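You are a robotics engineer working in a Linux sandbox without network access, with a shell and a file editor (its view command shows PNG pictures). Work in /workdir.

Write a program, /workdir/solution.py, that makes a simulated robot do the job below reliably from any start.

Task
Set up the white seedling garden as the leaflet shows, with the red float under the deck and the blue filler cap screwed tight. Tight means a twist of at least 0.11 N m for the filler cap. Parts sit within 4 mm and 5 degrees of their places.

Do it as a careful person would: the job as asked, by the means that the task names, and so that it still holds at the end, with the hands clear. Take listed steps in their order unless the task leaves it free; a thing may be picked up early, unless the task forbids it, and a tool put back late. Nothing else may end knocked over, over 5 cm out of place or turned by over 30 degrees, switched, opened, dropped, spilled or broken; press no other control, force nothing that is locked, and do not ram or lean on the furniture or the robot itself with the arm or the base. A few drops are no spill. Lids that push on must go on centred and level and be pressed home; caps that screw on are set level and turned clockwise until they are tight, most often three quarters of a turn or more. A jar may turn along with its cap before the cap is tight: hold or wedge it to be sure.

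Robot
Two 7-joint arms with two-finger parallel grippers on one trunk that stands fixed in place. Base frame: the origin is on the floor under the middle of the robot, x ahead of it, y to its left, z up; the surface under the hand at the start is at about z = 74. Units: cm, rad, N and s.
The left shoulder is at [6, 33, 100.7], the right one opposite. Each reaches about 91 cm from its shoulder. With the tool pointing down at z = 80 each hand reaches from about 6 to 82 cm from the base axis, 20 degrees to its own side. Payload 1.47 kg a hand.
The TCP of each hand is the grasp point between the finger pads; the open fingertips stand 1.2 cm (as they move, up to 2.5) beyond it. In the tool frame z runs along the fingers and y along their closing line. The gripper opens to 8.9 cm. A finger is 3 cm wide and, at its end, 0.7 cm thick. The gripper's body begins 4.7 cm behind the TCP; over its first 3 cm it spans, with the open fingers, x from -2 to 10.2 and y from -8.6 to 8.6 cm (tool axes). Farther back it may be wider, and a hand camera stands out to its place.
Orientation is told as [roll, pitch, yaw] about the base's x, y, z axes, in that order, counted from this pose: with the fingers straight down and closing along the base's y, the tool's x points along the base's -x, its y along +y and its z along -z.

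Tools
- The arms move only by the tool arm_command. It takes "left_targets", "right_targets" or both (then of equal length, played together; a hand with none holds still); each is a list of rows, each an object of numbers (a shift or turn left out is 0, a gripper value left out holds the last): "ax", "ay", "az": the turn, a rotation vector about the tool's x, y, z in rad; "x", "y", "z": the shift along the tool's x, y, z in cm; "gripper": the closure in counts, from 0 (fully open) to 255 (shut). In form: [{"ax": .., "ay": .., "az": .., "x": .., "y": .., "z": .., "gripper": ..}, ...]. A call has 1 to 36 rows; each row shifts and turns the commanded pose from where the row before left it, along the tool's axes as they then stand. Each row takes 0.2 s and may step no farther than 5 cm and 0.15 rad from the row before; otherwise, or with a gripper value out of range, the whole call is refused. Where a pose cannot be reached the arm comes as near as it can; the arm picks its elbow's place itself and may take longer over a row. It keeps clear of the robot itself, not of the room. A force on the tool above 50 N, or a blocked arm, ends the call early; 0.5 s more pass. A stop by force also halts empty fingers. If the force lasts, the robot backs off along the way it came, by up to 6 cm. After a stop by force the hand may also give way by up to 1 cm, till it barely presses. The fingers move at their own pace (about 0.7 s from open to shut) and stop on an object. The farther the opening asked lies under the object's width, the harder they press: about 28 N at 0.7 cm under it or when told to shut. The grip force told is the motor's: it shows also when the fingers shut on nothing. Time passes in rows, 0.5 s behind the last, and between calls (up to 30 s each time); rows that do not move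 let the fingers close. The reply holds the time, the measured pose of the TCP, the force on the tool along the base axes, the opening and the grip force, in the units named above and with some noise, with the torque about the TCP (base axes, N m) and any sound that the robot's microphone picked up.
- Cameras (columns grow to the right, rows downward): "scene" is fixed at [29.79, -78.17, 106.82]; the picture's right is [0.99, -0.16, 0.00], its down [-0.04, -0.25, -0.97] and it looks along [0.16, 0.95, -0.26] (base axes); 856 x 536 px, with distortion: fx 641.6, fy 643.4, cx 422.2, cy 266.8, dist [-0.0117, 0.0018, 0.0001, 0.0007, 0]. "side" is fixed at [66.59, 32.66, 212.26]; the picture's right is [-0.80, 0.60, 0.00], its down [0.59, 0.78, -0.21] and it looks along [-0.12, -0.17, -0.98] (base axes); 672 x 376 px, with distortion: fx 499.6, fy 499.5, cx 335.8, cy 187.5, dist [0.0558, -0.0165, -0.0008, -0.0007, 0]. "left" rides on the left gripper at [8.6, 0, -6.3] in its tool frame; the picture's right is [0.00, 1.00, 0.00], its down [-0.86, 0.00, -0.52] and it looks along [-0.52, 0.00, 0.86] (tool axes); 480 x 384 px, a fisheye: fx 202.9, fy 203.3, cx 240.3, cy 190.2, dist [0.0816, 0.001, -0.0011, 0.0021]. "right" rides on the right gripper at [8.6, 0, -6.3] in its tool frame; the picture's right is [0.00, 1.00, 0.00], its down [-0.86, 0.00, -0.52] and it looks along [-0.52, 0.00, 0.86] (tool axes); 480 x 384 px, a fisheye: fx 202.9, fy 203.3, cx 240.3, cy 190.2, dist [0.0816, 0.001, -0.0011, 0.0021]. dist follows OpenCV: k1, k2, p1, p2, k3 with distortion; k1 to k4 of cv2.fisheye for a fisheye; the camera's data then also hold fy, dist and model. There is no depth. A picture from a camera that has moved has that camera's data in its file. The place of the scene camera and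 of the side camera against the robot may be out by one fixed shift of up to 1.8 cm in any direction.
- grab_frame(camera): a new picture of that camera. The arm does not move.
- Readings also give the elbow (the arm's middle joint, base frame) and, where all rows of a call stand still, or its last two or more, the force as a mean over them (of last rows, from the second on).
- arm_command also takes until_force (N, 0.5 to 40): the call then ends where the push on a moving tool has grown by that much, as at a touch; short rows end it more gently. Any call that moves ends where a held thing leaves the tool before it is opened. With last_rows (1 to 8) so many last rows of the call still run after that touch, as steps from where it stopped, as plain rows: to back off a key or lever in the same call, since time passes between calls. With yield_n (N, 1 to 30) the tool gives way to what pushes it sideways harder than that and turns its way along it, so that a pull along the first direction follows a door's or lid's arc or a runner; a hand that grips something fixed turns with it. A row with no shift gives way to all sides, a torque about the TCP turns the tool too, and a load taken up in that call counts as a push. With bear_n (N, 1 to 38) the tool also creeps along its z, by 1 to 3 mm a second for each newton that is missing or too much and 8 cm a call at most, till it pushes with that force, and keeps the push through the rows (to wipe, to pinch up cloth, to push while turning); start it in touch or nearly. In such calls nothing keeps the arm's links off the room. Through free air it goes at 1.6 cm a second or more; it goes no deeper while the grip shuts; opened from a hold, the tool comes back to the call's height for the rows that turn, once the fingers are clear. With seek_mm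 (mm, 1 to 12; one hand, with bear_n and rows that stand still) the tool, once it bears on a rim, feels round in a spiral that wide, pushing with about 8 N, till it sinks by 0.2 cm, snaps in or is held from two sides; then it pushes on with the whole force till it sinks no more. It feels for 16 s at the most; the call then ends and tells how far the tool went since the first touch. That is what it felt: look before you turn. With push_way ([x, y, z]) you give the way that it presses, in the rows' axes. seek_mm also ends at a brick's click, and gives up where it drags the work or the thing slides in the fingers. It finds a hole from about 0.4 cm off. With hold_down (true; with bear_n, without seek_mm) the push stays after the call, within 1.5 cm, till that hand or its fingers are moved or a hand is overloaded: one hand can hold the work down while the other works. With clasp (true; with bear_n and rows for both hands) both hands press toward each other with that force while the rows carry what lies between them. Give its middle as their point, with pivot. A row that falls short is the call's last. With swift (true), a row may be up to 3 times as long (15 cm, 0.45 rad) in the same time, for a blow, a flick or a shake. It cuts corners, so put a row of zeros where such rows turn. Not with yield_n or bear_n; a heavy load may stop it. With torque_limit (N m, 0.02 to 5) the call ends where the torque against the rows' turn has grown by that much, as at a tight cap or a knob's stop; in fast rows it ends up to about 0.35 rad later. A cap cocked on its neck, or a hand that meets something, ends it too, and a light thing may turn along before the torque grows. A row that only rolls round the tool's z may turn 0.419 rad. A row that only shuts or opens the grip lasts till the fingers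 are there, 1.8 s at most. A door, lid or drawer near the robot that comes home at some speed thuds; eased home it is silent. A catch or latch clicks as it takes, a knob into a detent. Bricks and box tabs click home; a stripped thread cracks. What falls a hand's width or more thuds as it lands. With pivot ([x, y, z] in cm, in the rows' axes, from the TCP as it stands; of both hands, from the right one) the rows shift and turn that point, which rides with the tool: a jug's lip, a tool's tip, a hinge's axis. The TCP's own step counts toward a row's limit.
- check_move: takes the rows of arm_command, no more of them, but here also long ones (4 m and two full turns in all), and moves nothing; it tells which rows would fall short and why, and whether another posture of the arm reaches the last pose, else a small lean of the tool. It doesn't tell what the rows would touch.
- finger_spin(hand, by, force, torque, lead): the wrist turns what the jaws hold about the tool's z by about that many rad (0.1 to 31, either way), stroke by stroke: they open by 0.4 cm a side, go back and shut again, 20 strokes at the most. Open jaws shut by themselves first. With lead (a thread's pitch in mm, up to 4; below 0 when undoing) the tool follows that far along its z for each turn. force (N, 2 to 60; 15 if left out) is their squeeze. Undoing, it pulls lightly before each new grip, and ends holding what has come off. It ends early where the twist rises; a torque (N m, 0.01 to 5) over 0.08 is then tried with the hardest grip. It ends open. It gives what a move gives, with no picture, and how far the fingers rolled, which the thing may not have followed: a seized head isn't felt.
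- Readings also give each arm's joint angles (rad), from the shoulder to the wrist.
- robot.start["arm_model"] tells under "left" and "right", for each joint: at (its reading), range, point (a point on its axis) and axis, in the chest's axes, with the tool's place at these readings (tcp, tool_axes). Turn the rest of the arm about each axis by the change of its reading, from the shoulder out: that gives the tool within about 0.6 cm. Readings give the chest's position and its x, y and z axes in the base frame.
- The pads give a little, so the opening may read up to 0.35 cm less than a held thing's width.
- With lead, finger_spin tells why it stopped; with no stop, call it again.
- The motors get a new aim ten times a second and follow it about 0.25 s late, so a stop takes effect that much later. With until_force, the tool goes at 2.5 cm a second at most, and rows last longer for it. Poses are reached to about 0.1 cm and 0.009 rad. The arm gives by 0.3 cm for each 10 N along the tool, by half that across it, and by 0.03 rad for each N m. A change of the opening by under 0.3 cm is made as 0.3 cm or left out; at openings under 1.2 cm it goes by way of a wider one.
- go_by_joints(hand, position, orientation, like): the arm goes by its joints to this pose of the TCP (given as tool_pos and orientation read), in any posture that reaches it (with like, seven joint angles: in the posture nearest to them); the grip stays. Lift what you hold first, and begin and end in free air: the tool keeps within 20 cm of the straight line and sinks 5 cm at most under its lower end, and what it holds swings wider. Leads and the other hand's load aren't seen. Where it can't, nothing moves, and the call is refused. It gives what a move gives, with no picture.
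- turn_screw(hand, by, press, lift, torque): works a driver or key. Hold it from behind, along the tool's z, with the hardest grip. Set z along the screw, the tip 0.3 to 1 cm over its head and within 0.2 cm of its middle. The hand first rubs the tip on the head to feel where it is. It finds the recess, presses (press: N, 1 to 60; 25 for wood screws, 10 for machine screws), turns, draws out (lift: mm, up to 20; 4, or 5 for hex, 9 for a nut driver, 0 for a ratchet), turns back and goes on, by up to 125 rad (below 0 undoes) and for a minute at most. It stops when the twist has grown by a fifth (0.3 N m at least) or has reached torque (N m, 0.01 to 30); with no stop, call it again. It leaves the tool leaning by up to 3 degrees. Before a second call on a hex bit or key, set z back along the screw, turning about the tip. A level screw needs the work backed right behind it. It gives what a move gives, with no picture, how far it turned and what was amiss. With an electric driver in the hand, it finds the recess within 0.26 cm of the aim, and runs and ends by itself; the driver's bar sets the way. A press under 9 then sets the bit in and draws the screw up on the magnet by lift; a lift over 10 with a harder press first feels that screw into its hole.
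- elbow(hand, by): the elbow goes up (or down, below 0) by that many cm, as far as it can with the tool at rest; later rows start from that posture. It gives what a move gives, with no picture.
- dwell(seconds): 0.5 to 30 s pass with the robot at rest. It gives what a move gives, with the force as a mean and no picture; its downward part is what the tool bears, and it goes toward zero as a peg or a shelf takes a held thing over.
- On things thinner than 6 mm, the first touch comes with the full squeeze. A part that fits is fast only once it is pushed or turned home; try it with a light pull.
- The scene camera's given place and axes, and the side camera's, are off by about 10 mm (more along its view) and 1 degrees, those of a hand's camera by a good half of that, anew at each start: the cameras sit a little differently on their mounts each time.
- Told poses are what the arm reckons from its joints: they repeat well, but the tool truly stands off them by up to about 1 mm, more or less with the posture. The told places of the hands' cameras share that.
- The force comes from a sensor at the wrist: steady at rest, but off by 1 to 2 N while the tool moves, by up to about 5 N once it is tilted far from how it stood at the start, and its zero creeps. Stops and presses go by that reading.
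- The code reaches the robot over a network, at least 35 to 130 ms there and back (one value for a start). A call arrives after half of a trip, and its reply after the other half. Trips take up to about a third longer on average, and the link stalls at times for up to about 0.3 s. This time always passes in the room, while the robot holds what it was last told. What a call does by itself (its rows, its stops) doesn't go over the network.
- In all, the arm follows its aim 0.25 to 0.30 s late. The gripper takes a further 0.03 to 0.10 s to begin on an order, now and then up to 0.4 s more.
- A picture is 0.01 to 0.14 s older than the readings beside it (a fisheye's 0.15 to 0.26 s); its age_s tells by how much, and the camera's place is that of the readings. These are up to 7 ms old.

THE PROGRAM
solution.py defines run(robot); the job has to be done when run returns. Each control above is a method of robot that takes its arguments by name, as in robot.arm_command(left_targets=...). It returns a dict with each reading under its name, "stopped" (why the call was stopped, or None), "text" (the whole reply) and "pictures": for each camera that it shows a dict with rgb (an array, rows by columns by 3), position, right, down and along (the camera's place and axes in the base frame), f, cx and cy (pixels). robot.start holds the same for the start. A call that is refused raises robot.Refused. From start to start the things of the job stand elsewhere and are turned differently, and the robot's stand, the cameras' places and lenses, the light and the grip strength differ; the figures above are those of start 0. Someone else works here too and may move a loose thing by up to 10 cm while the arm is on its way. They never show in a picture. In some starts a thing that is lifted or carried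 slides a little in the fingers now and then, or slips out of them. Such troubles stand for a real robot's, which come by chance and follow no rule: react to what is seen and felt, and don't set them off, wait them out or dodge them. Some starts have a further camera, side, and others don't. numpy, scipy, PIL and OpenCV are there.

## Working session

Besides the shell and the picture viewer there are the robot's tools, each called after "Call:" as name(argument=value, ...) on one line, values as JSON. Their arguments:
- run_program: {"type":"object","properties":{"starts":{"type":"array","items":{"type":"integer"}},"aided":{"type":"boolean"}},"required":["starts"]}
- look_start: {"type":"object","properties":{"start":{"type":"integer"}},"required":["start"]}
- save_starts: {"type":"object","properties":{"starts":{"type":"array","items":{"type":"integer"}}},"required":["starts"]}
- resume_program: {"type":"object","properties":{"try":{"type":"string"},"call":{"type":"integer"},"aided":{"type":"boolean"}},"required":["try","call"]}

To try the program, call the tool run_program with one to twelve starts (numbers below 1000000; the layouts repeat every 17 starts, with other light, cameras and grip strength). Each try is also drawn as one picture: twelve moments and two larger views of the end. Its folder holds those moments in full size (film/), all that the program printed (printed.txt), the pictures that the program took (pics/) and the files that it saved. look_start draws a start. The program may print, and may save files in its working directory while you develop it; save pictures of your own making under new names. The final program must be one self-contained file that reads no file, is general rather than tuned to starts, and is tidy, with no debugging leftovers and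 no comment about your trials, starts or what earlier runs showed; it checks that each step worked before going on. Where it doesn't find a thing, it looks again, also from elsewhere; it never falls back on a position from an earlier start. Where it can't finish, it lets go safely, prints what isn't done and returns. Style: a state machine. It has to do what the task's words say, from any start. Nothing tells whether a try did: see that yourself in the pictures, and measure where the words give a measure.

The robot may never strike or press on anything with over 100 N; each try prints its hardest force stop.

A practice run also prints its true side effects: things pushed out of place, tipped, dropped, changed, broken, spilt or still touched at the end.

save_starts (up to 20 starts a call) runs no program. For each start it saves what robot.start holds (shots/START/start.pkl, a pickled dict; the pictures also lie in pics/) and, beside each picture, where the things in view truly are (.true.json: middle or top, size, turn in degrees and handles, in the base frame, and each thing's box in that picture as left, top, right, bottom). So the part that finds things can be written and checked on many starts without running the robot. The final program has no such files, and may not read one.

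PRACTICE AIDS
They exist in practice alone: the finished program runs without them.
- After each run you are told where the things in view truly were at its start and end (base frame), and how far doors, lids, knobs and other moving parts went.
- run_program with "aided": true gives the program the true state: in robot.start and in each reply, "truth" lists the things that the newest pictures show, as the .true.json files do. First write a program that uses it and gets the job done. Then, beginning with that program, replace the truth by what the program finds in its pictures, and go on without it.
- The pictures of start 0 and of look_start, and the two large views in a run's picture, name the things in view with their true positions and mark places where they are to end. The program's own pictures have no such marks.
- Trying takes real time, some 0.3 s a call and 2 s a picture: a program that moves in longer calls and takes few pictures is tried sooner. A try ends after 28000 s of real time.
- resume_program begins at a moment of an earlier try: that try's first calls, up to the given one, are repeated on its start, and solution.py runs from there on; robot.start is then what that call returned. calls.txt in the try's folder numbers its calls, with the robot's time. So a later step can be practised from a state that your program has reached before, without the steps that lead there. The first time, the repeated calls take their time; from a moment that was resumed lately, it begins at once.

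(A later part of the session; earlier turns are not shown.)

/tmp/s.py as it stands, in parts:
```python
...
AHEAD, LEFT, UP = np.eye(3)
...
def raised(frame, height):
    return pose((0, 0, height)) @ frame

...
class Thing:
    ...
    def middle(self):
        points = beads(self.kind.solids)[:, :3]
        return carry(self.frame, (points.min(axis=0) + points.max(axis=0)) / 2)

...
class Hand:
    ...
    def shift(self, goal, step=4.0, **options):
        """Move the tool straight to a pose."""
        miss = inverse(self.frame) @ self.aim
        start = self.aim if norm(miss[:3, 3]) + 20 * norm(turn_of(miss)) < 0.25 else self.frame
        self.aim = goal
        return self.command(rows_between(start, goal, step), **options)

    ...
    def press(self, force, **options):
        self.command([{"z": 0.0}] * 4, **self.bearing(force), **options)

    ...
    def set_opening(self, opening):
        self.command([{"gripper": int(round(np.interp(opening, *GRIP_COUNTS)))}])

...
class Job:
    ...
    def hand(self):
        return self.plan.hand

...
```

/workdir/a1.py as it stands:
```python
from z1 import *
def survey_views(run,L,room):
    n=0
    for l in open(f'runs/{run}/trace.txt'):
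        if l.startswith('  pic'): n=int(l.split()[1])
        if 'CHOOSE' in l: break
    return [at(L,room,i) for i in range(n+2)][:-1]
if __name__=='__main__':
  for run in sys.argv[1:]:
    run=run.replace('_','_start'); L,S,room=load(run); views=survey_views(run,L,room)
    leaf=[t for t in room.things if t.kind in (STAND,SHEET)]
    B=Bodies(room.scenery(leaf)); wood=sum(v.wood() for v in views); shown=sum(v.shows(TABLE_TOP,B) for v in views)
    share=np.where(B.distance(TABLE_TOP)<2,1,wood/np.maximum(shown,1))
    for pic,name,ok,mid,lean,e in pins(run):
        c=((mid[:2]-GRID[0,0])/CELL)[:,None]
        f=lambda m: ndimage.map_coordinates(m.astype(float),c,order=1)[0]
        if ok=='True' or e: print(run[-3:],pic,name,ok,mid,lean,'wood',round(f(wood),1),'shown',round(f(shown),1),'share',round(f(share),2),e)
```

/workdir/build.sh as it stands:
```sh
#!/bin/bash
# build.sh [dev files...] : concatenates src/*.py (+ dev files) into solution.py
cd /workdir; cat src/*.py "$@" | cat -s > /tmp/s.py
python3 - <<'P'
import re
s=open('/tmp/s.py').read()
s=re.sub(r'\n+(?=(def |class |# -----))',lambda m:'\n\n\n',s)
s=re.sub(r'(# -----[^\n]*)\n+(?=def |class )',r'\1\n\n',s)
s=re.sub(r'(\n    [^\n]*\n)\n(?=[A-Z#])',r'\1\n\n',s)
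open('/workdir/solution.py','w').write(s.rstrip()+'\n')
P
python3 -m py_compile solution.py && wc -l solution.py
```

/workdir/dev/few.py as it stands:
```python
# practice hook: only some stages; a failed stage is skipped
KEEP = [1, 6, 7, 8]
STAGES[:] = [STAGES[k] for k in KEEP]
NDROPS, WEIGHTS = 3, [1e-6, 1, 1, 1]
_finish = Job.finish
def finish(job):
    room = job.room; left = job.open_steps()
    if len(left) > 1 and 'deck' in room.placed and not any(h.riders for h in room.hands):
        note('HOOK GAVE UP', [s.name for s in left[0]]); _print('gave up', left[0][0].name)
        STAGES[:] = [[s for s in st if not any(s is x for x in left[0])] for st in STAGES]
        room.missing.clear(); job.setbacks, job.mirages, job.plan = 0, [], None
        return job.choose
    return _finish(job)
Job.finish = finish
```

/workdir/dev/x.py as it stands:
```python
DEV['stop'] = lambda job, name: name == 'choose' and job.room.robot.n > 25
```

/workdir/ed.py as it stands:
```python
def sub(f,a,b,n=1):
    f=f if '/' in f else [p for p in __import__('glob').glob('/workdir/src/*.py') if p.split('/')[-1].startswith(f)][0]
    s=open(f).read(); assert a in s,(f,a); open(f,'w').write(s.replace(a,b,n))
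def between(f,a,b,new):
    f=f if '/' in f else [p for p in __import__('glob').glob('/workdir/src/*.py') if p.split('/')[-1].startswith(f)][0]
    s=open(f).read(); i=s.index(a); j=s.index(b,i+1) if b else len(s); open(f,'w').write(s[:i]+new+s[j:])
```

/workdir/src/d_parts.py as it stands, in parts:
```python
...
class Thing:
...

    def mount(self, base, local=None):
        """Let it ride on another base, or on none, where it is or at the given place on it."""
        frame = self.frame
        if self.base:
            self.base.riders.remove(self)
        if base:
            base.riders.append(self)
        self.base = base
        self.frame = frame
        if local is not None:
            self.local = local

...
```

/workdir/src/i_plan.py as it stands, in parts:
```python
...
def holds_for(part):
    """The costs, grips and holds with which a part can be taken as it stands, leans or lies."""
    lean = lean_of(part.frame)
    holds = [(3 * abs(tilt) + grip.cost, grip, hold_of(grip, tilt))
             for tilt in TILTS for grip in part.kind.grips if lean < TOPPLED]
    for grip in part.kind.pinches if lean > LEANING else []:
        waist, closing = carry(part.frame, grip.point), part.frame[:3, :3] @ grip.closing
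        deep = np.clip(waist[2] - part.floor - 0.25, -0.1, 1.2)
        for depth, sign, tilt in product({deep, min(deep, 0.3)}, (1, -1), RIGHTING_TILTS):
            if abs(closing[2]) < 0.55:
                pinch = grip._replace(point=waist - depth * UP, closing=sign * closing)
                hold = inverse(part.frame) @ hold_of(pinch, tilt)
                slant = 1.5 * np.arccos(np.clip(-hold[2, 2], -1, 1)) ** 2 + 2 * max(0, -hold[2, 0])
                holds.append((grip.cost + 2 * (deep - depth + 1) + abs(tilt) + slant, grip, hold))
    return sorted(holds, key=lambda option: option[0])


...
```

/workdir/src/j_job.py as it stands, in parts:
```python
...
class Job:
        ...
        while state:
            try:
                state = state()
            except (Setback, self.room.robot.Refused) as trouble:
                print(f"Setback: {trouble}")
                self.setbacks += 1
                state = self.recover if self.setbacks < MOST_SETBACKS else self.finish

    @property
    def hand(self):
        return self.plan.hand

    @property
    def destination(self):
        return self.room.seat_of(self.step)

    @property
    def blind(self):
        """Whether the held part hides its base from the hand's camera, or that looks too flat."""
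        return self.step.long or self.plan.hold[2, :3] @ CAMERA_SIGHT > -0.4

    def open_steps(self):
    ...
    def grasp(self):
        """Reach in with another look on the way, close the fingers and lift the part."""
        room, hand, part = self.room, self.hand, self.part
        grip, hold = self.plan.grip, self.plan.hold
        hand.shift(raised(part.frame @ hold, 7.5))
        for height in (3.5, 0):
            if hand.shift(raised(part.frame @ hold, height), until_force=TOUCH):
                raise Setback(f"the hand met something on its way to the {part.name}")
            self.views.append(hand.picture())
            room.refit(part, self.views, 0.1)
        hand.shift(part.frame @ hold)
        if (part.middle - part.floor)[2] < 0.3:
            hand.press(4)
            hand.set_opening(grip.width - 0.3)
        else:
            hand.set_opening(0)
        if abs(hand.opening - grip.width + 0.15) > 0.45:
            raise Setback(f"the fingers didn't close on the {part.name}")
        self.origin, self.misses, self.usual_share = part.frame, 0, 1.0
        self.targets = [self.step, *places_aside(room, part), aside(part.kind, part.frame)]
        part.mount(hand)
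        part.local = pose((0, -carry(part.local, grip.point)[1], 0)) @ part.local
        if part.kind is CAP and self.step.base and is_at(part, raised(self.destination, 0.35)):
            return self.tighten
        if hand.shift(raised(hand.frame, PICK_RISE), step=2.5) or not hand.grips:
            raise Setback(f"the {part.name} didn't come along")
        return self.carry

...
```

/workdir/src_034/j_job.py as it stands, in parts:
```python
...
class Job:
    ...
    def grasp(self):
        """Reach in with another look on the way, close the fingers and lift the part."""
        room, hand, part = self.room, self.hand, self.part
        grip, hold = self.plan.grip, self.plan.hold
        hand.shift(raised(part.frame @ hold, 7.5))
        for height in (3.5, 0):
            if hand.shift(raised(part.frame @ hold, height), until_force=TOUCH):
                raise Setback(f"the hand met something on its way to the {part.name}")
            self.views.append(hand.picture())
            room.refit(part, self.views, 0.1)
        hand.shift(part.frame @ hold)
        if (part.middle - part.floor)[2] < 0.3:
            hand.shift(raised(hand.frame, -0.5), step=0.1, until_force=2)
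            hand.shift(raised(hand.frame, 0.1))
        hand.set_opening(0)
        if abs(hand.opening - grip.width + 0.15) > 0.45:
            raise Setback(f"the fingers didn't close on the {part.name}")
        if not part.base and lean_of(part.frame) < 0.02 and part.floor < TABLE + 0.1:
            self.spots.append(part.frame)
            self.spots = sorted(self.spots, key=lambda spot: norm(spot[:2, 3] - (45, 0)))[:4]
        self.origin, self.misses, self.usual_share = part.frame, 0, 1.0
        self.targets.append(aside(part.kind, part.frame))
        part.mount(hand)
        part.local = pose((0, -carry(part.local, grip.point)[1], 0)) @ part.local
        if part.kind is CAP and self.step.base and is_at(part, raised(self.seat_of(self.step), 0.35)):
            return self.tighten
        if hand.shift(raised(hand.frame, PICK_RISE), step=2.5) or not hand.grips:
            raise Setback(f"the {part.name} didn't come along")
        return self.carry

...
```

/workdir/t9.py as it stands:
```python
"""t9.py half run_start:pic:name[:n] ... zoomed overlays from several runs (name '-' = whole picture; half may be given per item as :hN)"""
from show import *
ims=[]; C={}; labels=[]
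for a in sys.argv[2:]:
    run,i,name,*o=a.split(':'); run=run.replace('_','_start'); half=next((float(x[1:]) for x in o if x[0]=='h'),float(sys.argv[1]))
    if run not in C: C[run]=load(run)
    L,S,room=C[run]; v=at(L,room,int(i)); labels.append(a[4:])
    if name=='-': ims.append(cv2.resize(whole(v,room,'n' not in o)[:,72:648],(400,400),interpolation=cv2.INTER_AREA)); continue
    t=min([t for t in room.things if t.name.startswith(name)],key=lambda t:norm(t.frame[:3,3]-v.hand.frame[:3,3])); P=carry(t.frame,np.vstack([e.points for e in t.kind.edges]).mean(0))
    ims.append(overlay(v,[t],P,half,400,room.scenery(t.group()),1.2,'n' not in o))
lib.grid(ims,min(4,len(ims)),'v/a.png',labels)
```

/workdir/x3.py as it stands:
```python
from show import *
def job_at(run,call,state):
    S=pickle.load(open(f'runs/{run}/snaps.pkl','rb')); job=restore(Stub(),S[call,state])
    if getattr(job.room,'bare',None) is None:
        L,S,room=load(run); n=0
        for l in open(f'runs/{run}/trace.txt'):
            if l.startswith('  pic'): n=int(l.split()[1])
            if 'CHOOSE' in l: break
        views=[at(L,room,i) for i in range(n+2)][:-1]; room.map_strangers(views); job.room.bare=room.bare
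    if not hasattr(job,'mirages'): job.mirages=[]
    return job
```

```bash
cd /workdir && cut -c1-200 runs/037_start137/trace.txt | grep -v "^  pic" | sed -n 17,26p; grep -n "^  pic" runs/037_start137/trace.txt | head -8 | tr '\n' ' '; python3 t9.py 5 037_137:3:green 037_137:2:green 035_138:66:green 035_138:50:green; grep -n "^  pic\|APPROACH\|CARRY" runs/035_start138/trace.txt | sed -n '/^27[6-9]\|^28\|^32\|^33\|^34/p' | tr '\n' ' '
```

```text
  arm  [51.34,-28.14,77.14] m[ 0.02 -0.02  0.08] F [0.0,-0.2,0.6] T [0.04,-0.03,-0.01] w 3.81 g 0.1 el -17.52 0.9s 
  arm {'bear_n': 4} [51.4,-28.09,76.76] m[ 0.08  0.03 -0.3 ] F [-2.0,0.1,5.7] T [-0.01,0.02,0.0] w 3.81 g 0.2 el -17.42 1.4s 
  arm  [51.63,-28.09,76.92] m[0.23 0.   0.16] F [0.4,-0.7,2.3] T [0.05,-0.03,-0.01] w 2.07 g 0.1 el -17.42 2.1s stopped in row 1 ): the held thing left the tool; the commanded pose is now the
  arm  [51.5,-28.05,85.85] m[-0.13  0.04 -0.07] F [-0.2,-0.1,0.3] T [0.05,-0.04,0.0] w 2.12 g 0.0 el -19.69 1.4s 
SAY Setback: the green marker didn't come along
[344] RECOVER t=548
  arm  [51.56,-28.13,85.92] m[-0.07 -0.04  0.  ] F [-0.1,-0.2,0.5] T [0.03,-0.05,-0.01] w 3.2 g 0.1 el -19.69 1.0s 
  arm {'until_force': 8} [51.52,-28.16,93.89] m[-0.04 -0.03 -0.03] F [0.0,-0.3,0.3] T [0.05,-0.02,-0.02] w 3.2 g 0.1 el -21.9 3.8s 
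[346] CHOOSE t=552
[346] SEARCH t=552
5:  pic 0 7:  pic 1 12:  pic 2 17:  pic 3 20:  pic 4 34:  pic 5 36:  pic 6 38:  pic 7 33:  pic 9 276:[215] APPROACH t=351 green marker [53.76 -9.51] right tilt 0.97 280:  pic 51 285:  pic 52 288:  pic 53 322:[253] APPROACH t=407 green marker [51.92 -9.36] left tilt 0.97 325:  pic 60 327:  pic 61 331:  pic 62 336:  pic 63 339:  pic 64 346:[276] CARRY t=443 
```

```bash
cd /workdir && cat sim.py; grep -n "APPROACH.*marker" runs/035_start139/trace.txt runs/034_start135/trace.txt; sed -n 340,346p runs/035_start138/trace.txt | cut -c1-170
```

```text
"""sim.py seed count kinds.. : planner coverage for parts dropped on the table"""
from plans import *
def case(seed,name):
    r=np.random.default_rng(seed); n=int(r.integers(17)); room,job=make(n)
    steps=[s for st in STAGES for s in st]; cand=[s for s in steps if name in s.name and (s.kind.name.endswith(name))]; step=cand[r.integers(len(cand))]
    for s in steps:
        free=[t for t in room.things if t.kind is s.kind and t not in job.room.placed.values()]; part=free[r.integers(len(free))]
        if s is step: break
        part.mount(job.room.placed[s.base],s.seat); job.room.placed[s.name]=part
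    a,b=part.frame[:2,3],job.room.seat_of(step)[:2,3]; part.mount(None); others=Bodies(room.scenery([part]))
    for _ in range(300):
        u=r.uniform(0,1); p=a+u*(b-a)+r.normal(size=2)*4; leans=[l for l in part.kind.leans for _ in range(3 if 0<l<3 else 1)]; lean=leans[r.integers(len(leans))]
        part.frame=upright(0,0,0,r.uniform(0,6.28))@resting(part.kind,lean,TABLE); part.frame=pose((*(p-part.middle[:2]),0))@part.frame
        c=((part.outline[:,:2]-GRID[0,0])/CELL).astype(int)
        if others.distance(part.outline).min()>0 and (c<GRID.shape[:2]).all() and room.bare[c[:,0],c[:,1]].min()>0: break
    job.part=part; return n,room,job,part
if __name__=='__main__':
  seed,count=int(sys.argv[1]),int(sys.argv[2])
  for name in sys.argv[3:]:
    res=[]
    for k in range(seed,seed+count):
        n,room,job,part=case(k,name); o=''; first=f'{part.middle[:2].round()} lean {lean_of(part.frame):.1f}'; t0=time.time()
        while part not in job.room.placed.values() and len(o)<7:
            x=advance(job); o+=(x or '!') if job.part is part or not x else x.lower()
            if not x: break
        res.append(o)
        if not o.endswith('S'): print(' ',name,'seed',k,'layout',n,first,o,f'{time.time()-t0:.0f}s',flush=True)
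    print(name,sum(o.endswith('S') for o in res),'/',count,' '.join(res),flush=True)
runs/035_start139/trace.txt:104:[91] APPROACH t=142 green marker [ 55.89 -34.56] right tilt 0.00
runs/035_start139/trace.txt:151:[123] APPROACH t=179 purple marker [ 60.97 -34.74] right tilt 0.00
runs/035_start139/trace.txt:204:[163] APPROACH t=239 purple marker [ 62.68 -29.27] right tilt 1.57
runs/035_start139/trace.txt:254:[200] APPROACH t=289 yellow marker [ 50.93 -34.42] right tilt 0.00
runs/034_start135/trace.txt:763:[598] APPROACH t=823 green marker [ 53.43 -37.74] right cost 0.7 tilt 0.00
runs/034_start135/trace.txt:809:[629] APPROACH t=860 purple marker [ 58.42 -38.35] right cost 0.5 tilt 0.00
runs/034_start135/trace.txt:855:[660] APPROACH t=894 yellow marker [ 48.46 -37.15] right cost 0.1 tilt 0.00
    fit green marker 0.88 231 d [ 0.01  0.02  0.   -0.   -0.    0.04] e [-0.  -0.1 -0.1]
  arm  [54.85,-6.05,77.13] m[-0.    0.02 -0.01] F [-1.8,0.7,1.1] T [-0.01,-0.26,0.17] w 3.84 g 0.1 el 21.89 1.0s 
  arm {'until_force': 2} [54.85,-6.05,76.88] m[0.   0.   0.25] F [-1.8,0.7,1.6] T [0.01,-0.25,0.16] w 3.89 g 0.1 el 21.9 1.5s stopped in row 5 : the force on the tool cha
  arm  [54.85,-6.06,76.98] m[ 0.   -0.01  0.  ] F [-1.5,0.8,1.2] T [-0.01,-0.24,0.16] w 3.84 g 0.1 el 21.88 0.9s 
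  arm  [54.85,-6.06,76.98] m[ 0.   -0.01  0.  ] F [-1.5,0.8,1.4] T [-0.01,-0.25,0.16] w 2.39 g 27.5 el 21.88 1.2s 
  arm  [54.75,-6.07,85.92] m[-0.1  -0.01 -0.06] F [-1.6,0.5,0.8] T [0.0,-0.22,0.13] w 2.39 g 27.5 el 23.1 1.4s 
[276] CARRY t=443
```

```bash
cd /workdir && python3 - <<'E'
from ed import *
sub('j','''            hand.press(4)
            hand.set_opening(grip.width - 0.3)
        else:
            hand.set_opening(0)
''','''            hand.shift(raised(hand.frame, -0.5), step=0.1, until_force=2)
            hand.shift(raised(hand.frame, 0.1))
        hand.set_opening(0)
''')
sub('j','''        if (part.middle - part.floor)[2] < 0.3:
''','''        if part.lies_flat:
''')
sub('d','''    def mount(self''','''    @property
    def lies_flat(self):
        """Whether it is so low that the fingertips can take it only with their very ends."""
        return self.middle[2] - self.floor < 0.3

    def mount(self''')
sub('i','''                pinch = grip._replace(point=waist - depth * UP, closing=sign * closing)
''','''                point = part.middle if tilt and part.lies_flat else waist
                pinch = grip._replace(point=point - depth * UP, closing=sign * closing)
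''')
E
./build.sh dev/log.py dev/few.py dev/resume.py dev/x.py; python3 sim.py 0 16 marker
```

```text
2293 solution.py
marker 16 / 16 LS dsDS dssDS DS dS DS dsS dsS dssDS S S DS S dS dS DS
```

Call:
resume_program(try="035_start137", call=321)

```text
start 137: the program ran to its end; ended at 575 s after 44 calls; force stops 0; side effects: none; picture: runs/038_start137/film.png
truly, at the start (base frame, cm): garden tank middle [63.3, -11.5, 77.5], turned -89.0 degrees; level float middle [38.7, -28.8, 78.1], turned 73.0 degrees; garden deck middle [39.5, -10.0, 75.1], turned -90.0 degrees; net cup middle [37.3, 21.5, 76.5], turned -102.0 degrees; seedling plug middle [38.4, 12.4, 76.6], turned 114.0 degrees; clear dome middle [38.7, 37.7, 76.3], turned -8.0 degrees; kale marker middle [52.6, -38.5, 77.5], turned -86.0 degrees; net cup middle [57.5, 26.4, 76.5], turned -126.0 degrees; seedling plug middle [32.2, 9.4, 76.6], turned -176.0 degrees; clear dome middle [45.9, 27.5, 76.3], turned 3.0 degrees; basil marker middle [57.6, -38.2, 77.5], turned -86.0 degrees; net cup middle [60.2, 13.4, 76.5], turned -74.0 degrees; seedling plug middle [68.3, 40.6, 76.6], turned 67.0 degrees; clear dome middle [51.6, 15.1, 76.3], turned 12.0 degrees; chard marker middle [47.7, -38.8, 77.5], turned -86.0 degrees; lamp post middle [64.1, -35.1, 83.5], turned -86.0 degrees
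truly, at the end (base frame, cm): garden tank middle [63.3, -11.5, 77.5], turned -89.0 degrees; level float middle [38.7, -28.8, 78.1], turned 73.0 degrees; garden deck middle [63.4, -11.5, 81.1], turned -89.0 degrees; net cup middle [37.3, 21.5, 76.5], turned -102.0 degrees; seedling plug middle [38.4, 12.4, 76.6], turned 114.0 degrees; clear dome middle [38.7, 37.7, 76.3], turned -8.0 degrees; kale marker middle [59.4, -4.7, 83.0], turned 91.0 degrees; net cup middle [57.5, 26.4, 76.5], turned -126.0 degrees; seedling plug middle [32.2, 9.4, 76.6], turned -176.0 degrees; clear dome middle [45.9, 27.5, 76.3], turned 3.0 degrees; basil marker middle [59.6, -11.6, 83.0], turned -89.0 degrees; net cup middle [60.2, 13.4, 76.5], turned -74.0 degrees; seedling plug middle [68.3, 40.6, 76.6], turned 67.0 degrees; clear dome middle [51.6, 15.1, 76.3], turned 12.0 degrees; chard marker middle [59.7, -18.4, 83.0], turned -88.0 degrees; lamp post middle [63.9, -35.1, 83.5], turned -87.0 degrees
```

```bash
cd /workdir; cat y5.py; ls runs/032_start113
```

```text
from show import *
import collections
E=collections.defaultdict(list)
for d in sorted(glob.glob('runs/028_*')+glob.glob('runs/030_*')):
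    if 'garden is set' not in open(d+'/trace.txt').read(): continue
    L=pickle.load(open(d+'/log.pkl','rb')); T=L[-1][2]['truth']; T=T['things'] if isinstance(T,dict) else T
    deck=[t for t in T if 'deck' in t['name']][0]; tank=[t for t in T if 'tank' in t['name']][0]
    F=upright(*deck['centre'][:2],74,np.radians(deck['yaw']))
    for t in T:
        p=carry(inverse(F),t['centre']); n=t['name'].split()[-1]
        seats={'marker':[(x,RAIL_Y) for x in HOLE_XS],'float':[(STEM_X,HOLE_Y)],'post':[(-16.3,0),(16.3,0)],'tank':[(0,0)],'deck':[(0,0)]}.get(n,[(x,HOLE_Y) for x in HOLE_XS])
        E[n].append([*min((p[:2]-s for s in seats),key=norm),p[2],t['tilt']])
for n,e in E.items(): e=np.array(e); print(n,len(e),'mean',e.mean(0),'sd',e.std(0),'max',np.abs(e-[0,0,e[:,2].mean(),0]).max(0))
calls.txt
film
film.png
log.pkl
pics
printed.txt
snaps.pkl
solution.py
trace.txt
```

```bash
cd /workdir
./build.sh dev/log.py
```

```text
2275 solution.py
```

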